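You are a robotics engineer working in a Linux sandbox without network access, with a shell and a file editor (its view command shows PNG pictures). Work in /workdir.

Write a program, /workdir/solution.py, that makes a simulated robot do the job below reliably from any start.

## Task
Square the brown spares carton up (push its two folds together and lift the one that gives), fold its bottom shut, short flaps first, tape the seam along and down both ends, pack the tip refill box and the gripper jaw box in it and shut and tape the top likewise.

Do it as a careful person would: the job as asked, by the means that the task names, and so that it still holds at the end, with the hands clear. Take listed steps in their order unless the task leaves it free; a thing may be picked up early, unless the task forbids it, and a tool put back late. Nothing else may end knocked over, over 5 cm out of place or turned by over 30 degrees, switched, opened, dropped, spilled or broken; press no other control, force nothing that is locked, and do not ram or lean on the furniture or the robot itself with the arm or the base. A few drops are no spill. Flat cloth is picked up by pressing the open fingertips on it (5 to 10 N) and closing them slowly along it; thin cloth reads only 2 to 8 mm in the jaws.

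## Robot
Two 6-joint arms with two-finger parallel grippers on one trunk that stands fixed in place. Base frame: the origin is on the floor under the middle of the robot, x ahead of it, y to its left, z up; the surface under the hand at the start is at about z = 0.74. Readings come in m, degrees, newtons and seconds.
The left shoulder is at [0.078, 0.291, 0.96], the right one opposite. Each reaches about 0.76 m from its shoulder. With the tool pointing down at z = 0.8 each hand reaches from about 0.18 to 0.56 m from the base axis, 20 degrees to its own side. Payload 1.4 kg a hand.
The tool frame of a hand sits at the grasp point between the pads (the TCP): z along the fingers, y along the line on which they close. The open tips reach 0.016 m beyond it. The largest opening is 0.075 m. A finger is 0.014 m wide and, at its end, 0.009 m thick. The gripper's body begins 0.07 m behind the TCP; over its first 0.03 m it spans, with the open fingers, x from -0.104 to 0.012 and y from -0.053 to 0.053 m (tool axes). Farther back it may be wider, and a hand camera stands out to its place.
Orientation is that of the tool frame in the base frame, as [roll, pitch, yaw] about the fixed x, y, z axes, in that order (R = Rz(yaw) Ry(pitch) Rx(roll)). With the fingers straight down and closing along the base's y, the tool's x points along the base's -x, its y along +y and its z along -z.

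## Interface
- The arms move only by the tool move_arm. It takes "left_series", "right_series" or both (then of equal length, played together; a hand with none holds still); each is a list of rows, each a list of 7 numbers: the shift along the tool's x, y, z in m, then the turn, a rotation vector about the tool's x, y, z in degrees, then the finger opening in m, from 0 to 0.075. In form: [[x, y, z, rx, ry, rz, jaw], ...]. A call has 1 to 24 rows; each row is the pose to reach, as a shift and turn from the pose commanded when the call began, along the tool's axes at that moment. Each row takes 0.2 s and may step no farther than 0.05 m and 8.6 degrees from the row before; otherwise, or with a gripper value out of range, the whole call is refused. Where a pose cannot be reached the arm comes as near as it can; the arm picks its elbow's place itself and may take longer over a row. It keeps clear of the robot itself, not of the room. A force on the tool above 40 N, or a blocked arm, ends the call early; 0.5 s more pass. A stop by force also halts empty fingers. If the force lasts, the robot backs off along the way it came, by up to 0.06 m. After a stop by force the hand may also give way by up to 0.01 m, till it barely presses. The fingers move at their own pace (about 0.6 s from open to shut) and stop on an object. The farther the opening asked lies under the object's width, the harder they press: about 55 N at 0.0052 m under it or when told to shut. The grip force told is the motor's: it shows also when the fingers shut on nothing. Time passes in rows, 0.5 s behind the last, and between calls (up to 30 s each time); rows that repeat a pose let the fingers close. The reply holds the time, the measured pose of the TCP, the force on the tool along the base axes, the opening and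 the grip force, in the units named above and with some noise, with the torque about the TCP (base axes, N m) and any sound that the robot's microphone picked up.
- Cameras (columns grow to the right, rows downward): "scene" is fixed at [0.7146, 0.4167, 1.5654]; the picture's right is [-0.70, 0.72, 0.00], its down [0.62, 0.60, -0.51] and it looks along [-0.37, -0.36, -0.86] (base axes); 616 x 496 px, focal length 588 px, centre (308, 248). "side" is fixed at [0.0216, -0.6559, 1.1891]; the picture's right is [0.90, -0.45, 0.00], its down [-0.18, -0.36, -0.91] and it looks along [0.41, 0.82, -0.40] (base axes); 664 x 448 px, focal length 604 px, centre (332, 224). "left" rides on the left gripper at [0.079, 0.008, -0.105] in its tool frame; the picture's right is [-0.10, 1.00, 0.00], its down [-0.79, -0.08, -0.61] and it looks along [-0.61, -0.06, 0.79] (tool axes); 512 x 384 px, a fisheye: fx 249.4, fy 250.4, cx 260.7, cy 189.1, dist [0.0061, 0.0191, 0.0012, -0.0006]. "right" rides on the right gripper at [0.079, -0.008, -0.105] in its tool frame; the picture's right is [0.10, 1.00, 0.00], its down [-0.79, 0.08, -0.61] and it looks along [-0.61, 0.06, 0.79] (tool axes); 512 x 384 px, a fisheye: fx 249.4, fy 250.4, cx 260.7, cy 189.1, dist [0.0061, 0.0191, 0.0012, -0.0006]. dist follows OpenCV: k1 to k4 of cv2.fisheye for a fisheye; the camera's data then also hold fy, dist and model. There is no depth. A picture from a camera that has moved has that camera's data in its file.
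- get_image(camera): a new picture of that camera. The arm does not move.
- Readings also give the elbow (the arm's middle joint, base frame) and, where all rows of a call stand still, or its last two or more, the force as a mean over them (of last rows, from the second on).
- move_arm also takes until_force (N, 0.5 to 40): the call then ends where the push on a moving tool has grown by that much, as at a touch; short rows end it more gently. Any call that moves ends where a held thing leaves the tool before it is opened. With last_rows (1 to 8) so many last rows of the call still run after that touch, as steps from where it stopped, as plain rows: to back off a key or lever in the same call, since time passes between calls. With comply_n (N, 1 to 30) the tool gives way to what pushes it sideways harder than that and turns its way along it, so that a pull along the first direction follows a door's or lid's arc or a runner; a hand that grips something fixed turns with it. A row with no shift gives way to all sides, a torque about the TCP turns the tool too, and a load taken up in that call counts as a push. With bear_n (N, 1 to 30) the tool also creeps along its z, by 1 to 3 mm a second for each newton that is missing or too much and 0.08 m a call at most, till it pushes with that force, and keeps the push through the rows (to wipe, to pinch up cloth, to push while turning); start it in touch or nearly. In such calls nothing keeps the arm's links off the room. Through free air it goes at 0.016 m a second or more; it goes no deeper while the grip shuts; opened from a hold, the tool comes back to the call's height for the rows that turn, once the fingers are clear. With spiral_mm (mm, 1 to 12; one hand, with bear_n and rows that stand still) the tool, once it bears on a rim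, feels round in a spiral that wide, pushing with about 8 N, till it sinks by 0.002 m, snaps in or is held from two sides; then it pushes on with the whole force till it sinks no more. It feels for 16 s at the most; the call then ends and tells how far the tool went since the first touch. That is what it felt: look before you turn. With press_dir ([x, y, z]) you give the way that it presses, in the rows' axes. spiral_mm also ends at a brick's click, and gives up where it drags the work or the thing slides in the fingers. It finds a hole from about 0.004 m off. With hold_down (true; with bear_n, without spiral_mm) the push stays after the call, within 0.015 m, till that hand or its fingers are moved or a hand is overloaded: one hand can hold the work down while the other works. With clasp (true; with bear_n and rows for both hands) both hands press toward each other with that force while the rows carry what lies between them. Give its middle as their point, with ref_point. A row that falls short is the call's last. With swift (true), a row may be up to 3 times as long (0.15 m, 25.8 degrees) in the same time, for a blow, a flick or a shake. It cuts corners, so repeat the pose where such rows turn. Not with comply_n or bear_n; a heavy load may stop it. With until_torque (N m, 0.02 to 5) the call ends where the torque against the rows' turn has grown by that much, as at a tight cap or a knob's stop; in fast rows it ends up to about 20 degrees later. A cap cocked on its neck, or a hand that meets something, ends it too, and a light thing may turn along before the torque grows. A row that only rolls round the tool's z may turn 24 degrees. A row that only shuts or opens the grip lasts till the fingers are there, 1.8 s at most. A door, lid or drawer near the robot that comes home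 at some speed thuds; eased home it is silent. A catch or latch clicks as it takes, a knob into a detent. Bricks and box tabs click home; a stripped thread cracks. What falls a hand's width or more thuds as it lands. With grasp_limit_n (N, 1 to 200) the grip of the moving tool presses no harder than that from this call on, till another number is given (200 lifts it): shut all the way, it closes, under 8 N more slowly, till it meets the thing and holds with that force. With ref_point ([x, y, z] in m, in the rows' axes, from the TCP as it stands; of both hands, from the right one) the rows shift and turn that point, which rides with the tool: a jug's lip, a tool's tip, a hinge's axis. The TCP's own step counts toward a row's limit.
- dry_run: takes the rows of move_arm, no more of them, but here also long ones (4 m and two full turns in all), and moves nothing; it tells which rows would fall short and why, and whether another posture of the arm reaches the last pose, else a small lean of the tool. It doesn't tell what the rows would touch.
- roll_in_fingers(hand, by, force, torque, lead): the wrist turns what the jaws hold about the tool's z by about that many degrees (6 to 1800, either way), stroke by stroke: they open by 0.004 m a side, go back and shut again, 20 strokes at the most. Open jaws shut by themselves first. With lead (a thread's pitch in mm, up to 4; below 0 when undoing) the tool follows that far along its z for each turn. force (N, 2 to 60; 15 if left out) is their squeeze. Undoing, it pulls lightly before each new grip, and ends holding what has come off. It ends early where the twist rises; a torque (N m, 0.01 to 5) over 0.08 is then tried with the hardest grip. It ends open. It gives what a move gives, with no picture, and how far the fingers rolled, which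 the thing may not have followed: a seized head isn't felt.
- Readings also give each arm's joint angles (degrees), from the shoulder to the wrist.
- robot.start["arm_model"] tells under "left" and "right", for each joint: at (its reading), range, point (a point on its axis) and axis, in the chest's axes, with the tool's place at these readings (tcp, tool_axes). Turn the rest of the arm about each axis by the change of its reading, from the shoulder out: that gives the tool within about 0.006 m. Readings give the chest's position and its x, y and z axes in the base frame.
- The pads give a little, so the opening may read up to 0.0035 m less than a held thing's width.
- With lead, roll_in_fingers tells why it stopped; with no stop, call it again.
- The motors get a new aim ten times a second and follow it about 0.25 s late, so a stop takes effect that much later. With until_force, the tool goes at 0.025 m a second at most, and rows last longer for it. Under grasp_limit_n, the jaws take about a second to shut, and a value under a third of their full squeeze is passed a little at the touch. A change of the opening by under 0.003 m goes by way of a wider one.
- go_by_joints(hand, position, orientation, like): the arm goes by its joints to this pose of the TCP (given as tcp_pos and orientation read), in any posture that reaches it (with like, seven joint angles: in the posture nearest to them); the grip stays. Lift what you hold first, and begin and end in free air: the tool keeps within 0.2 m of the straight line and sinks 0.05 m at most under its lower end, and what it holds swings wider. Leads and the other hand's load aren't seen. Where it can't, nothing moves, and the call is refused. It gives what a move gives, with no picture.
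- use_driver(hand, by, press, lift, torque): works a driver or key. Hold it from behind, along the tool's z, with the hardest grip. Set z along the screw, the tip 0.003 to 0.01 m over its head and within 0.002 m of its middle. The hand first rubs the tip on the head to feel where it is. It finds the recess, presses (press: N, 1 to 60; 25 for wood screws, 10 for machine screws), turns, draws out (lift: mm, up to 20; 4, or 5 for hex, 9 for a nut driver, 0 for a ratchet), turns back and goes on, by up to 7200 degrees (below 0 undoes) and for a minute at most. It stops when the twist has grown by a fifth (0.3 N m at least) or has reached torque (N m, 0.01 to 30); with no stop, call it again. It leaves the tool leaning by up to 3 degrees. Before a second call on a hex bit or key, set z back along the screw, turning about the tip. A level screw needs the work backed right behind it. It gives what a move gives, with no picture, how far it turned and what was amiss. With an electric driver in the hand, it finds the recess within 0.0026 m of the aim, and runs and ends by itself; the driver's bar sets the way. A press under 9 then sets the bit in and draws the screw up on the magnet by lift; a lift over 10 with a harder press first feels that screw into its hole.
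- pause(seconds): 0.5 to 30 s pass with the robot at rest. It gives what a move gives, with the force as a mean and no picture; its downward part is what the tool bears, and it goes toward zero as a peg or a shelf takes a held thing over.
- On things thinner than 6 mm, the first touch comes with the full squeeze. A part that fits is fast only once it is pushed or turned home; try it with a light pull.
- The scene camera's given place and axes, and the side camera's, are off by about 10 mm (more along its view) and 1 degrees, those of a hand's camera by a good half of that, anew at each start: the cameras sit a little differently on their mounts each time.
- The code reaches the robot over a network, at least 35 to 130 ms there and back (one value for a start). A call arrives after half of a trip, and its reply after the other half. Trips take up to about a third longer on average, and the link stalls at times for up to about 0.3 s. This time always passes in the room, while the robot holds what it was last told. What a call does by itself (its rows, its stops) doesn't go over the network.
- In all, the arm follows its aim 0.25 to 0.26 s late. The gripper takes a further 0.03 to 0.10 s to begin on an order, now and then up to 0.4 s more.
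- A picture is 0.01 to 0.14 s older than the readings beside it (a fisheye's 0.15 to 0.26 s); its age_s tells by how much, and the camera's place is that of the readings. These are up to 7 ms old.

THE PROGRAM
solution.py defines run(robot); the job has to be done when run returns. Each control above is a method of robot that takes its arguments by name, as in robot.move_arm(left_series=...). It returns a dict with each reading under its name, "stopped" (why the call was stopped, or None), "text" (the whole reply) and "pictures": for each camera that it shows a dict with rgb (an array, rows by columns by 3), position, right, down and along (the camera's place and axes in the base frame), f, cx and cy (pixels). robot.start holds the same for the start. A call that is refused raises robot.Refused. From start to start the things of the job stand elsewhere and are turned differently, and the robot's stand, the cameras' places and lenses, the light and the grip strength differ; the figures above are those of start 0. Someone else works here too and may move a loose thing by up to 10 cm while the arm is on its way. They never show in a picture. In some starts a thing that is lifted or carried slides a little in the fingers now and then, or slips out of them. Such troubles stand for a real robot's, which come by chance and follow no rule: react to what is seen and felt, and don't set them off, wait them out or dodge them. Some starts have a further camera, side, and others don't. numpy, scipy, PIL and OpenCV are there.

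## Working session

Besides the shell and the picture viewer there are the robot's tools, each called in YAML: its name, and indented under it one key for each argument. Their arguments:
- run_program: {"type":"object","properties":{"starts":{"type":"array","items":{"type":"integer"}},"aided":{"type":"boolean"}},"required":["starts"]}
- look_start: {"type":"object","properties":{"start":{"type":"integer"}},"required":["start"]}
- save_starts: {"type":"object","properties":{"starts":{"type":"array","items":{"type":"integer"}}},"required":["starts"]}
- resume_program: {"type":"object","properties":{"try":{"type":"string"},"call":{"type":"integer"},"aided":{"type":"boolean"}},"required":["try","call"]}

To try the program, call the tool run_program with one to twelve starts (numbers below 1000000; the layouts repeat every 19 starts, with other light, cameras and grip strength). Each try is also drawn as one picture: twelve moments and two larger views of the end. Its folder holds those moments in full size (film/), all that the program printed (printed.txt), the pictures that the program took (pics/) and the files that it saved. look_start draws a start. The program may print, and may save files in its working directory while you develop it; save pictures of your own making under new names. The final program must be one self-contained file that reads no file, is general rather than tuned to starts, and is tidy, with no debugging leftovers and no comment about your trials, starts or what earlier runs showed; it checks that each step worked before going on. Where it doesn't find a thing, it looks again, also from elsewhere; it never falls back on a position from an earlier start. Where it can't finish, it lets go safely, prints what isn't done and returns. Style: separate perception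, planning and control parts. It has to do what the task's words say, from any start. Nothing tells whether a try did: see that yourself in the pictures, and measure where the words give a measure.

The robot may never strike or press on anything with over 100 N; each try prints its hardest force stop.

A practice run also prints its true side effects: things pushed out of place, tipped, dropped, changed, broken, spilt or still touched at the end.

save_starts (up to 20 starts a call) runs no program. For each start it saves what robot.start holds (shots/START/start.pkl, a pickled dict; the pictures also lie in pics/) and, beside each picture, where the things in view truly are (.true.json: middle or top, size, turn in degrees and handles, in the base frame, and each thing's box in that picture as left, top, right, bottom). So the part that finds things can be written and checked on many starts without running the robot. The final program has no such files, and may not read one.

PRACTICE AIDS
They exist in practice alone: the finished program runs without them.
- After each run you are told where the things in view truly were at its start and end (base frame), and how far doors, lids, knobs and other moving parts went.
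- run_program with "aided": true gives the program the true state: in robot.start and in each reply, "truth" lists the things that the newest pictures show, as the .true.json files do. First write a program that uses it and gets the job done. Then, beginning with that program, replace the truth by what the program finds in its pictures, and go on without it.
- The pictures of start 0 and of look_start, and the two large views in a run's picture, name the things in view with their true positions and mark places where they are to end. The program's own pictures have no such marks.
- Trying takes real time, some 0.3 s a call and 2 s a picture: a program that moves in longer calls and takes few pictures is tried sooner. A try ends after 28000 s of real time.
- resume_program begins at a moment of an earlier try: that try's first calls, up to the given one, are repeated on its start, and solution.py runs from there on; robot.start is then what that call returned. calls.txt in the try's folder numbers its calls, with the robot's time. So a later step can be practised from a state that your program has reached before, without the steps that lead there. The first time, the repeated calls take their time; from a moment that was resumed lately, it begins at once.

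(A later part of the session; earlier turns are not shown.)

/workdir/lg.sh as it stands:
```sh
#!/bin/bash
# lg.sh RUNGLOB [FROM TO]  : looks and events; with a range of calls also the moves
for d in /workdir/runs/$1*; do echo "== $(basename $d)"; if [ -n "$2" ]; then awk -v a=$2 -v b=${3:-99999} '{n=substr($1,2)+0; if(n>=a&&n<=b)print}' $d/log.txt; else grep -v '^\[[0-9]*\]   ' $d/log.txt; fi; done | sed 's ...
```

```bash
cd /workdir; ./lg.sh 058 107 | sed 's/<[a-z_]*:[0-9]*//' | grep -v "view:\|approach:"
```

```text
== 058_start2
[335] STEP fold its bottom shut and tape it 557s cpu 1
[343] L1 confirm:72 carton seen 222/253 s2.3 1s [358 -1 862] y-89 up1.0 w89 -1,99,1,97 0,0,0,0 err [2 1 1] 0.2 truew89 0,97,0,97 -1,0,1,0
[344] swing:396 l e[-5 1 -6] w50 F[3 0 1] 
[345] swing:397 l e[1 -1 -3] w50 F[0 0 -1] 
[346] swing:397 l e[1 -1 2] w50 F[-3 2 -1] 
[347] swing:397 l e[-1 0 3] w50 F[-2 1 -1] 
[348] swing:398 l e[-1 2 2] w2 F[-2 1 0] | [356 -2 861] y-87 r-0 p0 w88 0,97,-1,97
[349] swing:399 l e[1 3 3] w2 F[2 0 1] | [427 -35 864] y-33 r-0 p2 w87 0,97,1,97
[350] swing:400 l e[2 3 3] w2 F[2 0 6] | [428 -35 864] y-32 r-0 p2 w87 0,97,1,97
[351] swing:400 l e[1 3 2] w2 F[1 2 7] | [428 -36 864] y-32 r-0 p2 w87 0,97,1,97
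[352] swing:400 l e[1 2 2] w2 F[0 2 5] | [428 -36 864] y-32 r-0 p2 w87 0,97,-1,97
[353] swing:401 l e[-2 -5 -6] w50 F[0 0 0] | [429 -36 861] y-32 r-0 p-0 w87 0,97,-1,97
[354] swing:402 l e[2 -5 -10] w50 F[0 0 0] 
[359] L2 find:62 carton seen 248/275 s2.3 1s [431 -37 862] y-32 up1.0 w87 0,101,3,99 0,0,0,0 err [2 -1 1] 0.1 truew87 0,97,-1,97 1,0,-1,0
[367] L3 confirm:72 carton seen 137/164 s2.3 1s [434 -35 862] y-32 up1.0 w84 -2,100,2,95 0,0,0,0 err [5 2 1] 0.2 truew87 0,97,-1,97 1,0,-1,0
[368] swing:396 l e[-1 -2 -1] w50 F[0 0 1] 
[369] swing:397 l e[1 -1 -1] w50 F[0 0 -1] 
[370] swing:398 l e[1 -2 0] w2 F[-1 0 0] | [427 -40 862] y-32 r-0 p0 w87 0,97,-2,97
[371] swing:399 l e[4 -1 0] w2 F[2 -2 0] | [422 -37 862] y-32 r-0 p0 w87 0,97,-2,97
[372] swing:400 l e[2 -3 2] w2 F[1 -1 0] | [416 -33 862] y-34 r0 p-0 w87 0,97,0,97
[373] swing:400 l e[2 -1 2] w2 F[2 -1 0] | [415 -31 862] y-34 r-0 p-0 w87 0,97,0,97
[374] swing:400 l e[2 0 1] w2 F[0 -1 2] 
[375] swing:401 l e[-9 4 -7] w50 F[0 1 1] | [415 -30 861] y-34 r-0 p0 w87 0,97,0,96
[376] swing:402 l e[3 -3 -3] w50 F[-1 0 0] 
[381] L4 find:62 carton seen 228/255 s2.3 2s [416 -31 862] y-34 up1.0 w87 1,104,6,95 0,0,0,0 err [2 -1 1] 0.1 truew87 0,97,0,96 1,0,-1,0
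[389] L5 confirm:72 carton seen 105/113 s4.4 1s [412 -29 862] y-33 up1.0 w90 0,107,-2,95 0,0,0,0 err [-2 1 1] 0.4 truew87 0,97,0,96 1,0,-1,0
[390] bend_front_flap:489 l e[-2 3 -5] w65 F[0 1 0] r e[1 -2 -4] w0 F[-1 -1 -1] | [415 -30 861] y-34 r-0 p-0 w87 0,97,0,96
[391] bend_front_flap:490 l e[1 -1 0] w65 F[1 -1 0] r e[2 0 4] w0 F[0 0 0] | [416 -30 861] y-34 r-0 p0 w87 0,97,0,96
[392] bend_front_flap:490 r e[0 2 -2] w0 F[-2 0 -2] 
[393] bend_front_flap:490 r e[-2 -1 0] w0 F[0 0 -2] 
[394] bend_front_flap:491 l e[2 -1 1] w53 F[1 0 -1] r e[1 -3 -5] w0 F[-2 0 -1] 
[395] bend_front_flap:492 l e[1 0 0] w53 F[0 0 0] r e[0 -2 -4] w0 F[-1 0 7] | [417 -29 861] y-33 r0 p-0 w87 90,97,2,96
[397] bend_front_flap:494 l e[1 0 0] w53 F[0 -1 -1] r e[-1 2 2] w0 F[-1 0 -2] | [417 -29 861] y-32 r0 p0 w87 52,97,2,96
[398] bend_front_flap:496 l e[2 -4 4] w65 F[0 0 0] | [417 -29 861] y-33 r0 p0 w87 52,97,1,96
[403] L6 find:62 carton seen 274/323 s2.3 2s [421 -28 862] y-32 up1.0 w87 51,106,6,95 0,0,0,0 err [4 1 1] 0.4 truew87 52,97,1,96 1,0,2,0
[411] L7 confirm:72 carton seen 166/188 s2.0 1s [416 -27 862] y-32 up1.0 w87 54,106,-1,95 0,0,0,0 err [-1 2 1] 0.4 truew87 52,97,1,96 1,0,2,0
[412] bend_back_flap:505 l e[2 2 -4] w0 F[3 0 1] r e[-1 -4 -3] w0 F[-2 -1 -1] | [418 -28 861] y-33 r0 p-0 w87 52,97,2,96
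[413] bend_back_flap:506 l e[2 3 -7] w0 F[0 0 7] r e[0 -2 -3] w0 F[-2 -1 0] | [419 -26 861] y-32 r-0 p0 w87 52,97,90,96
[415] bend_back_flap:509 l e[-1 0 -2] w0 F[-1 0 0] r e[-2 0 -1] w0 F[1 1 0] | [420 -25 861] y-33 r-0 p0 w87 52,97,52,96
[420] L8 find:62 carton seen 243/273 s2.3 2s [425 -27 862] y-32 up1.0 w87 53,107,55,95 0,0,0,0 err [5 -2 1] 0.4 truew87 52,97,52,96 2,0,2,0
[421] pick:131 r e[-4 1 -4] w50 F[0 1 1] 
[423] L9 confirm:72 tape gun seen 106/118 s2.9 0s [270 -632 769] y-1 err [-3 -3 0] 0.4
[424] pick:134 r e[-9 0 -2] w50 F[0 1 0] 
[425] pick:135 r e[2 0 1] w50 F[0 0 -1] 
[426] pick:135 r e[2 1 1] w50 F[-2 -1 0] 
[427] pick:135 r e[-12 4 -3] w50 F[-1 -1 0] 
[428] pick:136 r e[-9 2 -2] w22 F[0 0 4] 
[429] pick:140 r e[3 -1 1] w22 F[0 -1 -4] 
[430] tape:533 r e[-3 0 1] w22 F[-4 -1 -6] | [420 -25 861] y-33 r0 p0 w87 52,97,52,96
[431] tape:534 r e[-2 2 3] w22 F[2 1 -2] 
[435] L10 measure_grasp:523 tape gun lost 0s [545 -101 947] y-32 err [8 -1 3] 2.1
[435] L11 find:62 carton seen 124/154 s3.0 1s [424 -29 862] y-33 up1.0 w86 53,109,58,95 0,0,0,0 err [4 -4 1] 0.1 truew87 52,97,52,96 0,0,2,0
[442] L12 confirm:72 carton seen 54/54 s3.7 1s [421 -21 862] y-32 up1.0 w87 56,109,58,95 0,0,0,0 err [1 4 1] 1.1 truew87 52,97,52,96 2,0,2,0
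[443] tape:540 l e[-8 4 -5] w37 F[-1 0 19] | [417 -24 861] y-33 r-0 p0 w87 90,97,90,96
[445] L13 confirm:72 carton seen 62/62 s3.3 1s [416 -22 862] y-32 up1.0 w87 90,109,90,95 0,0,0,0 err [-2 2 1] 0.9 truew87 90,97,90,96 1,0,0,0
[446] tape:544 r e[2 -3 -3] w22 F[0 0 -3] 
[447] tape:545 r e[4 -2 -4] w22 F[5 -2 -5] 
[448] tape:546 r e[5 -4 -6] w22 F[4 -3 -6] heard: rip 
[449] tape:547 r e[-6 1 -4] w22 F[3 -1 4] heard: rip, rip | [418 -24 861] y-33 r-0 p0 w87 90,97,91,96
[450] tape:550 l e[-7 4 -3] w37 F[-3 0 13] left hand out of reach, approached as far as the arm can: row 3 (row 3: the arm would meet the other arm; short by 0.012 m and 2.0 degrees) 
[453] INTERRUPTED tape:551 a pose was out of reach
[453] tape:551 l e[0 0 0] w37 F[-1 0 13] 
[454] back_off:191 l e[-6 8 -31] w37 F[0 -1 -1] r e[1 1 0] w22 F[-1 1 -5] | [415 -22 861] y-33 r0 p-0 w87 90,97,90,96
[459] L14 find:62 carton seen 117/125 s3.3 1s [420 -24 862] y-33 up1.0 w87 91,107,90,95 0,0,0,0 err [4 -2 1] 0.6 truew87 90,97,90,96 1,0,2,0
[460] tape:533 r e[1 -2 -5] w22 F[-3 0 -6] heard: snap 
[461] tape:534 r e[2 -1 -2] w22 F[0 0 -2] 
[465] L15 measure_grasp:523 tape gun lost 0s [547 -105 945] y-32 err [2 3 4] 1.4
[465] L16 find:62 carton seen 131/140 s3.0 0s [420 -28 862] y-33 up1.0 w86 87,107,89,95 0,0,0,0 err [4 -5 1] 0.2 truew87 90,97,90,96 0,0,2,0
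[472] L17 confirm:72 carton seen 35/35 s3.7 1s [415 -19 862] y-31 up1.0 w87 87,107,89,95 0,0,0,0 err [-1 4 1] 1.9 truew87 90,97,90,96 1,0,2,0
[473] tape:540 l e[-15 8 -5] w38 F[-2 2 21] | [416 -21 861] y-33 r0 p0 w87 90,97,90,96
[475] L18 confirm:72 carton seen 71/71 s3.3 0s [415 -18 862] y-32 up1.0 w87 90,107,90,95 0,0,0,0 err [-1 3 1] 1.2 truew87 90,97,90,96 0,0,0,0
[476] tape:544 r e[1 -1 -3] w22 F[0 1 -4] 
[477] tape:545 r e[4 0 -3] w22 F[5 -2 -5] 
[478] tape:546 r e[4 -2 -7] w22 F[4 -4 -6] heard: rip 
[479] tape:547 r e[-3 2 -4] w22 F[2 -1 4] heard: rip, rip | [416 -21 861] y-33 r0 p0 w87 90,97,91,96
[480] tape:550 l e[-14 8 -4] w38 F[-4 2 13] left hand out of reach, approached as far as the arm can: row 3 (row 3: the arm would meet the other arm; short by 0.012 m and 2.0 degrees) 
[483] INTERRUPTED tape:551 a pose was out of reach
[483] tape:551 l e[0 0 0] w38 F[-3 2 13] 
[483] END 779s cpu 29
```

```bash
cd /workdir; ls; wc -l s/*
```

```text
build.sh
cal.py
cal2.py
dev.py
exp1.py
exp10.py
exp11.py
exp12.py
exp13.py
exp14.py
exp15.py
exp16.py
exp17.py
exp18.py
exp19.py
exp2.py
exp20.py
exp21.py
exp22.py
exp23.py
exp24.py
exp25.py
exp26.py
exp27.py
exp28.py
exp29.py
exp2_sq.py
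exp3.py
exp30.py
exp4.py
exp5.py
exp6.py
exp7.py
exp8.py
exp9.py
exp9_pop.py
fitf.py
fitk.py
lg.py
lg.sh
mk.sh
mock.py
pics
runs
s
sh.py
shots
solution.py
src
start0
sub.py
t
tmp
util.py
   109 s/a_geometry.py
   295 s/b_models.py
   419 s/c_perception.py
   363 s/d_planning.py
   204 s/e_control.py
   660 s/f_job.py
  2050 total
```

```bash
cd /workdir; sed -n 1,420p s/f_job.py
```

```text
# ======================================================================================================
# The job
# ======================================================================================================

CARTON, GUN, LEAFLET = 'carton', 'tape gun', 'leaflet'
REFILLS, JAWS = 'tip refill box', 'gripper jaw box'
WHOLE_TABLE = ((0.18, 0.9), (-0.7, 0.7))


class Failed(Exception):
    """The job can't be finished."""


class Workplace:
    """Keeps track of the things on the table by looking, and picks and places them."""

    def __init__(self, robot):
        self.rig = Rig(robot)
        self.arms = self.rig.arms
        self.cameras = Cameras(robot, self.arms)
        self.things, self.doubts, self.unseen = {}, {}, UNSEEN

    # -------------------------------------------------------------------------------------- knowing

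    def others(self, *names):
        """All things but the named ones, where they are now."""
        for arm in self.arms.values():
            if arm.load:
                self.things[arm.load.name] = self.things[arm.load.name].at(arm.T @ inv(arm.load.grasp), resting=False)
        return [thing for name, thing in self.things.items() if name not in names]

    def space(self, *names):
        """What the arms have to keep off; the named things and those in the hands don't count."""
        held = [arm.load.name for arm in self.arms.values() if arm.load]
        return Space(self.unseen + solids_of(self.others(*names, *held)))

    def expect(self, *guesses):
        """Notes how a thing may end up, the likeliest way first."""
        self.doubts[guesses[0].name] = [*guesses, self.things[guesses[0].name]]
        self.things[guesses[0].name] = guesses[0]

    def view(self, spots, choice=0):
        """Pictures from the scene camera and from the hands, each at a viewpoint for its spot."""
        space, aims = self.space(), {}
        for hand, spot in spots.items():
            views = viewpoints(self.arms[hand], np.asarray(spot), space, self.cameras.mounts['scene'][:3, 3])
            if views:
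                aims[hand] = views[choice % len(views)]
        self.rig.travel(space, **aims)
        return [self.cameras.take(name) for name in ('scene', *aims)]

    def find(self, name, hands=HANDS, pictures=()):
        """Looks for a thing from more and more viewpoints, where it is expected and else all over the table."""
        guesses, pictures = self.doubts.get(name, [self.things[name]]), list(pictures)
        spot = guesses[0].T[:3, 3]
        for choice in range(4):
            if choice or not pictures:
                wide = Y * 0.12 * max(choice - 1, 0)
                pictures += self.view({hand: spot + SIDE[hand] * wide for hand in hands}, choice)
            thing, verdict = locate(pictures, guesses, self.others(name), WHOLE_TABLE, 60 if name == CARTON else 180)
            if verdict == 'seen':
                self.doubts.pop(name, None)
                self.things[name] = thing
                return thing
        raise Failed(f'the {name} is nowhere to be seen')

    def confirm(self, name, cameras=('scene', *HANDS), leeway=0.012):
        """Makes sure, from where the cameras stand, that a thing hasn't moved."""
        thing = self.things[name]
        seen, verdict = locate([self.cameras.take(camera) for camera in cameras], [thing], self.others(name))
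        self.things[name] = seen
        shift, turn = apart(seen.T, thing.T)
        if verdict == 'lost' or shift > leeway or turn > 500 * leeway:
            self.expect(seen)
            raise Interrupted(f'the {name} has moved')
        return seen

    def calibrate(self):
        """Finds the carton, and learns from it how the arms and the cameras differ from what they read."""
        self.things.setdefault(CARTON, Carton().laid(FLAT_PLACE, 2))
        self.find(CARTON, pictures=[self.cameras.take(name) for name in ('scene', *HANDS)])
        carton, space, sightings = self.find(CARTON), self.space(), []
        for hand, arm in self.arms.items():
            self.rig.travel(space, **{OTHER[hand]: at_rest(OTHER[hand])})
            pictures = []
            for T in calibration_poses(arm, self.arms[OTHER[hand]], carton.T[:3, 3], space):
                self.rig.travel(space, **{hand: Aim(T, jaw=JAW_OPEN)})
                pictures.append(self.cameras.take(hand))
                sightings.append(sight(pictures[-1], carton, [], hand, arm.q))
            sightings.append(self.cameras.sight_fingers(hand, pictures))
        if apart(self.find(CARTON).T, carton.T)[0] > 0.008:
            raise Interrupted('the carton has moved')
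        sightings = [seen for seen in [*sightings, sight(self.cameras.take('scene'), carton, [], 'scene')] if seen]
        sighted = [seen.camera for seen in sightings]
        if min(map(sighted.count, HANDS)) < 6:
            raise Interrupted('the hands saw too little of the carton')
        offsets, mounts, self.things[CARTON] = calibrate(
            {hand: arm.kinematics for hand, arm in self.arms.items()}, self.cameras.mounts, sightings, carton)
        self.cameras.adopt(mounts, sighted)
        for hand, arm in self.arms.items():
            arm.set_offsets(offsets[hand])

    def survey(self):
        """Finds the other things."""
        pictures = []
        for x, y in ((0.4, 0.42), (0.6, 0.18)):
            pictures += self.view({hand: (x, y * SIDE[hand], TABLE) for hand in HANDS})
        for thing, x, y in ((leaflet(), 0.7, 0), (tape_gun(), 0.35, -0.4),
                            (Box(REFILLS, (0.135, 0.052, 0.042), 'yellow'), 0.5, 0.3),
                            (Box(JAWS, (0.125, 0.05, 0.036), 'blue'), 0.5, -0.3)):
            self.things[thing.name] = thing.at(shifted(thing.T, [x, y, 0]))
            try:
                self.find(thing.name, pictures=pictures)
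            except Failed:
                del self.things[thing.name]
                if thing.name != LEAFLET:
                    raise
        self.unseen = []

    # -------------------------------------------------------------------------------------- handling

    def hand_for(self, name):
        return 'left' if name != GUN and self.things[name].T[1, 3] > 0 else 'right'

    def pick(self, hand, thing, grasp):
        """Takes a thing off the table with a grasp, which is the tool's pose in the thing's axes."""
        arm, rig, grip = self.arms[hand], self.rig, thing.grip
        self.things[thing.name] = thing
        rig.travel(self.space(), **{hand: Aim(shifted(thing.T @ grasp, 0.06 * Z), jaw=grip.width + 0.028)})
        T = self.confirm(thing.name, ('scene', hand), 0.015).T @ grasp
        self.expect(self.things[thing.name])
        rig.move(**{hand: [shifted(T, 0.04 * Z), T]}, speed=0.07)
        rig.settle(hand)
        rig.move(**{hand: Aim(jaw=0)}, rows=8, grasp_limit_n=grip.force)
        if abs(arm.width - grip.width) > 0.007:
            raise Interrupted(f'the grasp of the {thing.name} failed')
        arm.load = Load(thing.name, grasp, grip)
        rig.move(**{hand: shifted(T, 0.05 * Z)}, speed=0.1)
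        del self.doubts[thing.name]

    def release(self, hand, jaw):
        arm = self.arms[hand]
        arm.load = None
        self.rig.move(**{hand: Aim()})
        self.rig.move(**{hand: Aim(jaw=jaw)}, rows=5, grasp_limit_n=200)

    def put(self, hand, thing):
        """Sets what a hand holds down on the table as this thing lies."""
        arm, rig = self.arms[hand], self.rig
        T = thing.T @ arm.load.grasp
        rig.travel(self.space(), **{hand: shifted(T, 0.05 * Z)})
        rig.move(**{hand: shifted(T, 0.015 * Z)}, speed=0.08)
        rig.settle(hand)
        rig.move(**{hand: T}, speed=0.03)
        self.expect(thing)
        self.release(hand, thing.grip.width + 0.025)
        rig.move(**{hand: shifted(T, 0.08 * Z)}, speed=0.1)
        self.find(thing.name, [hand], [self.cameras.take(name) for name in ('scene', hand)])

    def free_place(self, thing, grasp, taken, suits=lambda place: True):
        """The nearest place for a thing that is clear of the polygons taken and of the other things."""
        arm, space = self.arms[self.hand_for(thing.name)], self.space(thing.name)
        taken = taken + [(footprint(other), 0.02) for other in self.others(thing.name)]
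        for place in parking_places(thing, taken, (0, 15, -15) if thing.name == GUN else range(-90, 91, 30)):
            T = place.T @ grasp
            if comfort(arm, [shifted(T, 0.06 * Z), T], space, thing.grip.width + 0.025) > 8 and suits(place):
                return place
        raise Failed(f'there is no room for the {thing.name}')

    def shift(self, name, taken, suits=lambda place: True):
        """Sets a thing elsewhere."""
        hand, thing, grasp = self.hand_for(name), self.things[name], gun_grasp()
        if name != GUN:
            _, thing, grasp = moving_grasp(self.arms[hand], thing, self.space(name))
        place = self.free_place(thing, grasp, taken, suits)
        self.pick(hand, thing, grasp)
        self.put(hand, place)

    def back_off(self):
        """Takes the pressure off and draws the hands back. A hand that holds nothing worth holding lets go."""
        for hand, arm in self.arms.items():
            if arm.load and arm.width < arm.load.grip.width / 2:
                self.others()
                thing = self.things[arm.load.name]
                self.expect(thing.at(level(thing.T[:3, 3], yaw_of(thing.T)), resting=True))
                arm.load = None
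            if not arm.load and arm.jaw < arm.width - 0.002:
                self.release(hand, arm.width + 0.015)
        self.rig.move(*(shifted(arm.T, 0.03 * Z - 0.03 * arm.T[:3, 2]) for arm in self.arms.values()), speed=0.08)

    def attempt(self, step, tries=6):
        """Does a step. Where it is interrupted, it backs off, looks anew and goes on from what it sees."""
        for number in range(tries):
            try:
                if number:
                    self.back_off()
                    for name in list(self.doubts):
                        self.find(name, [hand for hand, arm in self.arms.items() if not arm.load])
                return step()
            except Interrupted as interruption:
                reason = interruption
        raise Failed(reason)


def near(T, place, shift=0.025, turn=7):
    return length((T - place)[:2, 3]) < shift and abs(wrapped(yaw_of(T) - yaw_of(place))) < turn


class Job(Workplace):
    """The steps of the job. Each begins from what was last seen, so that it can be done again."""

    def __init__(self, robot):
        super().__init__(robot)
        self.gun_home, self.pushes, self.strip_laid, self.packed = None, 0, False, []

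    @property
    def carton(self):
        return self.things[CARTON]

    def steps(self):
        return [('find the carton', self.calibrate), ('find the other things', self.survey),
                ('square the carton up', self.square_up), ('stand it on its top', lambda: self.stand(1)),
                ('fold its bottom shut and tape it', self.close_end), ('turn the carton over', self.turn_over),
                (f'pack the {REFILLS}', lambda: self.pack(REFILLS, -0.025, -0.037, 15)),
                (f'pack the {JAWS}', lambda: self.pack(JAWS, -0.02, 0.027, -10)),
                ('fold the top shut and tape it', self.close_end), ('take the hands away', self.withdraw)]

    def approach(self, left, right):
        """Takes the hands next to the carton and makes sure that it is still there."""
        self.rig.travel(self.space(), left, right)
        self.rig.settle(*HANDS)
        self.confirm(CARTON)

    def withdraw(self):
        self.rig.travel(self.space(), *map(at_rest, HANDS))

    # -------------------------------------------------------------------------------------- squaring up

    def make_room(self):
        """Sets aside what lies where the hands and the carton will pass."""
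        taken = [(WORK_AREA, 0), (footprint(self.carton, self.carton.laid(FLAT_PLACE, 2)), 0.03)]
        for name in (REFILLS, JAWS, GUN):
            if any(clearance(footprint(self.things[name]), polygon) < gap - 0.012 for polygon, gap in taken):
                if name == GUN:
                    self.gun_home = self.gun_home or self.things[GUN]
                self.shift(name, taken)

    def square_up(self):
        self.make_room()
        for _ in range(3):
            if self.carton.angles['wall'] < 10 and not near(self.carton.footing(), FLAT_PLACE, 0.03, 8):
                self.drag()
        if self.carton.angles['wall'] < 70:
            self.push_folds()
        if self.carton.angles['wall'] < 70:
            raise Interrupted('the carton did not open')

    def drag(self):
        """Slides the flat carton to where both hands reach its folds."""
        start, rig = self.carton.footing(), self.rig
        across = max((0, -0.03, -0.06, -0.09), key=lambda across: min(15, *(
            comfort(self.arms[hand], [dragging(footing, 0.03, 0, across)[k].T for footing in (start, FLAT_PLACE)])
            for k, hand in enumerate(HANDS))))
        self.approach(*dragging(start, 0.04, 0, across))
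        self.expect(self.carton.laid(FLAT_PLACE, 2))
        rig.move_both([dragging(start, 0.012, press, across) for press in (0, 6)], speed=0.05)
        straight = pose(start[:3, :3], (start + FLAT_PLACE)[:3, 3] / 2)
        goal = shifted(FLAT_PLACE, 0.012 * unit((FLAT_PLACE - start)[:3, 3]))
        rig.move_both([dragging(footing, 0.012, 6, across) for footing in (straight, goal)], speed=0.05)
        rig.move_both([dragging(goal, height, 0, across) for height in (0.012, 0.06)], speed=0.08)
        self.find(CARTON)

    def push_folds(self):
        """Pushes the two folds together, lifts the right one, and takes it past square so that it springs back square.

        The fingers lean so that, resting on the table, their inner edges meet the folds at their hinges.
        """
        footing, wall, rig = self.carton.footing(), self.carton.angles['wall'], self.rig
        u, (left_tilt, right_tilt) = footing[:3, 0], ((12, 30), (10, 33), (14, 28))[self.pushes % 3]
        fold = {'left': np.array([-LONG / 2, 0.004]), 'right': np.array([LONG / 2, 0.004]) + WIDE * np.array(
            [cos(wall), sin(wall)])}

        def left(along=0.0, height=0.0, force=NONE, tilt=left_tilt):
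            height += 2 * FINGER_THICK * (sin(tilt) - sin(left_tilt))
            return Aim(edge_on(footing, 'left', *(fold['left'] + (along, height)), tilt), force, 0)

        def right(along=0.0, height=0.0, force=NONE):
            return Aim(edge_on(footing, 'right', *(fold['right'] + (along, height)), right_tilt), force, 0)

        def corner(angle, push, press):
            along = fold['left'][0] + LONG + WIDE * cos(angle)
            return Aim(edge_on(footing, 'right', along, 0.003 + WIDE * sin(angle), 29), -push * u - press * Z)

        def reached(axis):
            return [(arm.T - aim.T)[:3, 3] @ axis for arm, aim in zip(self.arms.values(), (left(), right()))]

        def note(index, axis):
            for hand, step in zip(HANDS, reached(axis)):
                fold[hand][index] += step

        self.approach(left(-0.02, 0.03, tilt=left_tilt + 25 * (wall > 10)), right(0.014, 0.03))
        self.expect(*(self.carton.laid(footing, angle) for angle in (85, 60, 40, 20, 2)))
        self.pushes += 1
        if wall < 10:
            rig.move(left(-0.012, 0.012), right(0.012, 0.012), speed=0.08)
            rig.move(left(-0.01, 0, -2 * Z), right(0.01, 0, -2 * Z), speed=0.04)
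            note(1, Z)
            for height in (0.0025, 0.004, 0.0055):
                rig.move([left(-0.01, height), left(0, height, 4 * u)],
                         [right(0.01, height + 0.001), right(0, height + 0.001, -4 * u)], speed=0.02)
                if np.subtract(*reached(u)) > 0:
                    break
            if not 0 < np.subtract(*reached(u)) < 0.02:
                raise Interrupted('the fingers missed the folds')
            note(0, u)
            rig.move([left(force=2 * u - 7 * Z), left(force=8 * u - 4 * Z)],
                     [right(force=-2 * u - 7 * Z), right(force=-8 * u - 4 * Z)], hold=1)
            note(0, u)
            note(1, Z)
            for push in (8, 16, 20, 24, 28, 31):
                rig.move(left(force=push * u - (2 + 0.1 * push) * Z), right(-0.0013, 0.03, 0.5 * Z - push * u), speed=0.04, hold=2)
                if reached(Z)[1] > 0.046 or np.subtract(*reached(u)) > 0.035:
                    break
        else:
            rig.move([left(-0.02, tilt=30), left(force=-2 * Z, tilt=30)], [right(0.014), right()], speed=0.04)
        for angle, tilt, push, press in ((30, 13, 6, -1), (45, 15, 5, 0), (65, 25, 5, 1), (85, 38, 5, 3), (100, 46, 4, 8)):
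            if angle > wall + 5:
                rig.move(left(force=(push - 1) * u - 2 * Z, tilt=max(tilt, 30 * (wall > 10))), corner(angle, push, press), speed=0.06)
                if length(self.arms['right'].error()) > 0.03:
                    raise Interrupted('the folds did not give')
        rig.move([left(-0.025, 0.015, tilt=46), left(-0.14, 0.08, tilt=38)])
        for angle, press in ((115, 7), (130, 5), (140, 5)):
            rig.move(right=corner(angle, 1, press), speed=0.05)
        rig.pause(3)
        for angle, press in ((115, 5), (90, 4)):
            rig.move(right=corner(angle, 0, press), speed=0.05)
        rig.move(right=shifted(self.arms['right'].aim, 0.03 * u + 0.04 * Z), speed=0.04)
        self.find(CARTON)

    # -------------------------------------------------------------------------------------- moving the carton

    def stand(self, upward):
        """Rolls the carton till its upper end points up (1) or down (-1)."""
        for _ in range(4):
            if self.carton.T[2, 2] * upward > 0.5:
                return
            standing = abs(self.carton.T[2, 2]) > 0.5
            if standing:
                self.bring(shifted(FOLDING_PLACE, 0.035 * X))
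            taped = self.carton.flap('front') > 80
            self.roll(shifted(FOLDING_PLACE, 0.045 * standing * X), 0.02 if taped and not standing else 0.01)
        raise Interrupted('the carton does not stand')

    def roll(self, goal, forward):
        aims, rolled = rolling(self.carton, goal, forward)
        rig = self.rig
        self.approach(*aims(0, 0.02, 0.025))
        self.expect(rolled, rolled.at(pose(rot(Y, 90) @ rolled.T[:3, :3], goal[:3, 3] + 0.15 * X)))
        rig.move(*aims(0, 0, 0.02))
        rig.settle(*HANDS)
        rig.move_both([aims(0, 0), aims(0, 0, squeeze=6)], speed=0.04)
        rig.move_both([aims(angle, 0.022, squeeze=6) for angle in range(0, 91, 15)], speed=0.08, turn=4)
        rig.move_both([aims(90, -0.002, squeeze=6), aims(90, 0)], speed=0.04)
        rig.move(*aims(90, 0, 0.022), speed=0.08)
        self.find(CARTON)

    def bring(self, place, *leeway):
        """Carries the standing carton to a place, in stages that the hands can follow."""
        for _ in range(5):
            if near(self.carton.T, place, *leeway):
                return
            start = level([*self.carton.T[:2, 3], TABLE], yaw_of(self.carton.T))
            shift, turn = apart(start, place)
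            self.carry(between(start, place, 1 / np.ceil(max(shift / 0.11, turn / 33))))
        raise Interrupted('the carton does not stay where it is put')

    def carry(self, goal):
        aims, rig = carrying(self.arms, self.carton, goal), self.rig
        self.approach(*aims(0, 0.02, 0.025))
        self.expect(self.carton.at(goal))
        rig.move(*aims(0, 0, 0.02))
        rig.move_both([aims(0), aims(0, squeeze=5)], speed=0.04)
        rig.move_both([aims(share, 0.012, squeeze=5) for share in np.linspace(0, 1, 4)], speed=0.07, turn=3)
        rig.move_both([aims(1, -0.002, squeeze=5), aims(1)], speed=0.04)
        rig.move_both([aims(1, 0, 0.02), aims(1, 0.02, 0.025)], speed=0.1)
        self.find(CARTON)

    def swing(self, goal):
        """Slides the standing carton to a place by its upright back flap."""
        start, rig = self.carton.rim(), self.rig
        end = shifted(goal, (start[2, 3] - TABLE) * Z)
        self.approach(pinching(start, 'left', 0.05, 0.05), at_rest('right'))
        self.expect(self.carton.at(goal))
        rig.move(pinching(start, 'left', 0, 0.05), speed=0.08)
        rig.settle('left')
        rig.move(pinching(start, 'left', 0, 0), rows=5)
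        rig.move([pinching(between(start, end, k / 5), 'left', 0, 0) for k in range(1, 6)], speed=0.08, turn=4)
        rig.settle('left')
        rig.move(pinching(end, 'left', 0, 0.05), rows=4)
        rig.move(pinching(end, 'left', 0.05, 0.05))
        self.find(CARTON)

    def set_square(self):
        """Brings the carton before the robot. While both its ends are open, its walls give way easily."""
        for _ in range(3):
            if abs(self.carton.angles['wall'] - 90) < 6:
                return self.bring(FOLDING_PLACE)
            self.bring(FOLDING_PLACE, 0.05, 9)
            self.true_up(FOLDING_PLACE)
        raise Interrupted('the carton does not stay square')

    def true_up(self, goal):
        """Takes the open carton by its long flaps and slides it to a place with its walls square."""
        start, wall, rig = self.carton.rim(), self.carton.angles['wall'], self.rig
        end = shifted(goal, (start[2, 3] - TABLE) * Z)

        def aims(share, height, jaw):
            return [pinching(between(start, end, share), hand, height, jaw, wall + share * (91 - wall)) for hand in HANDS]
```

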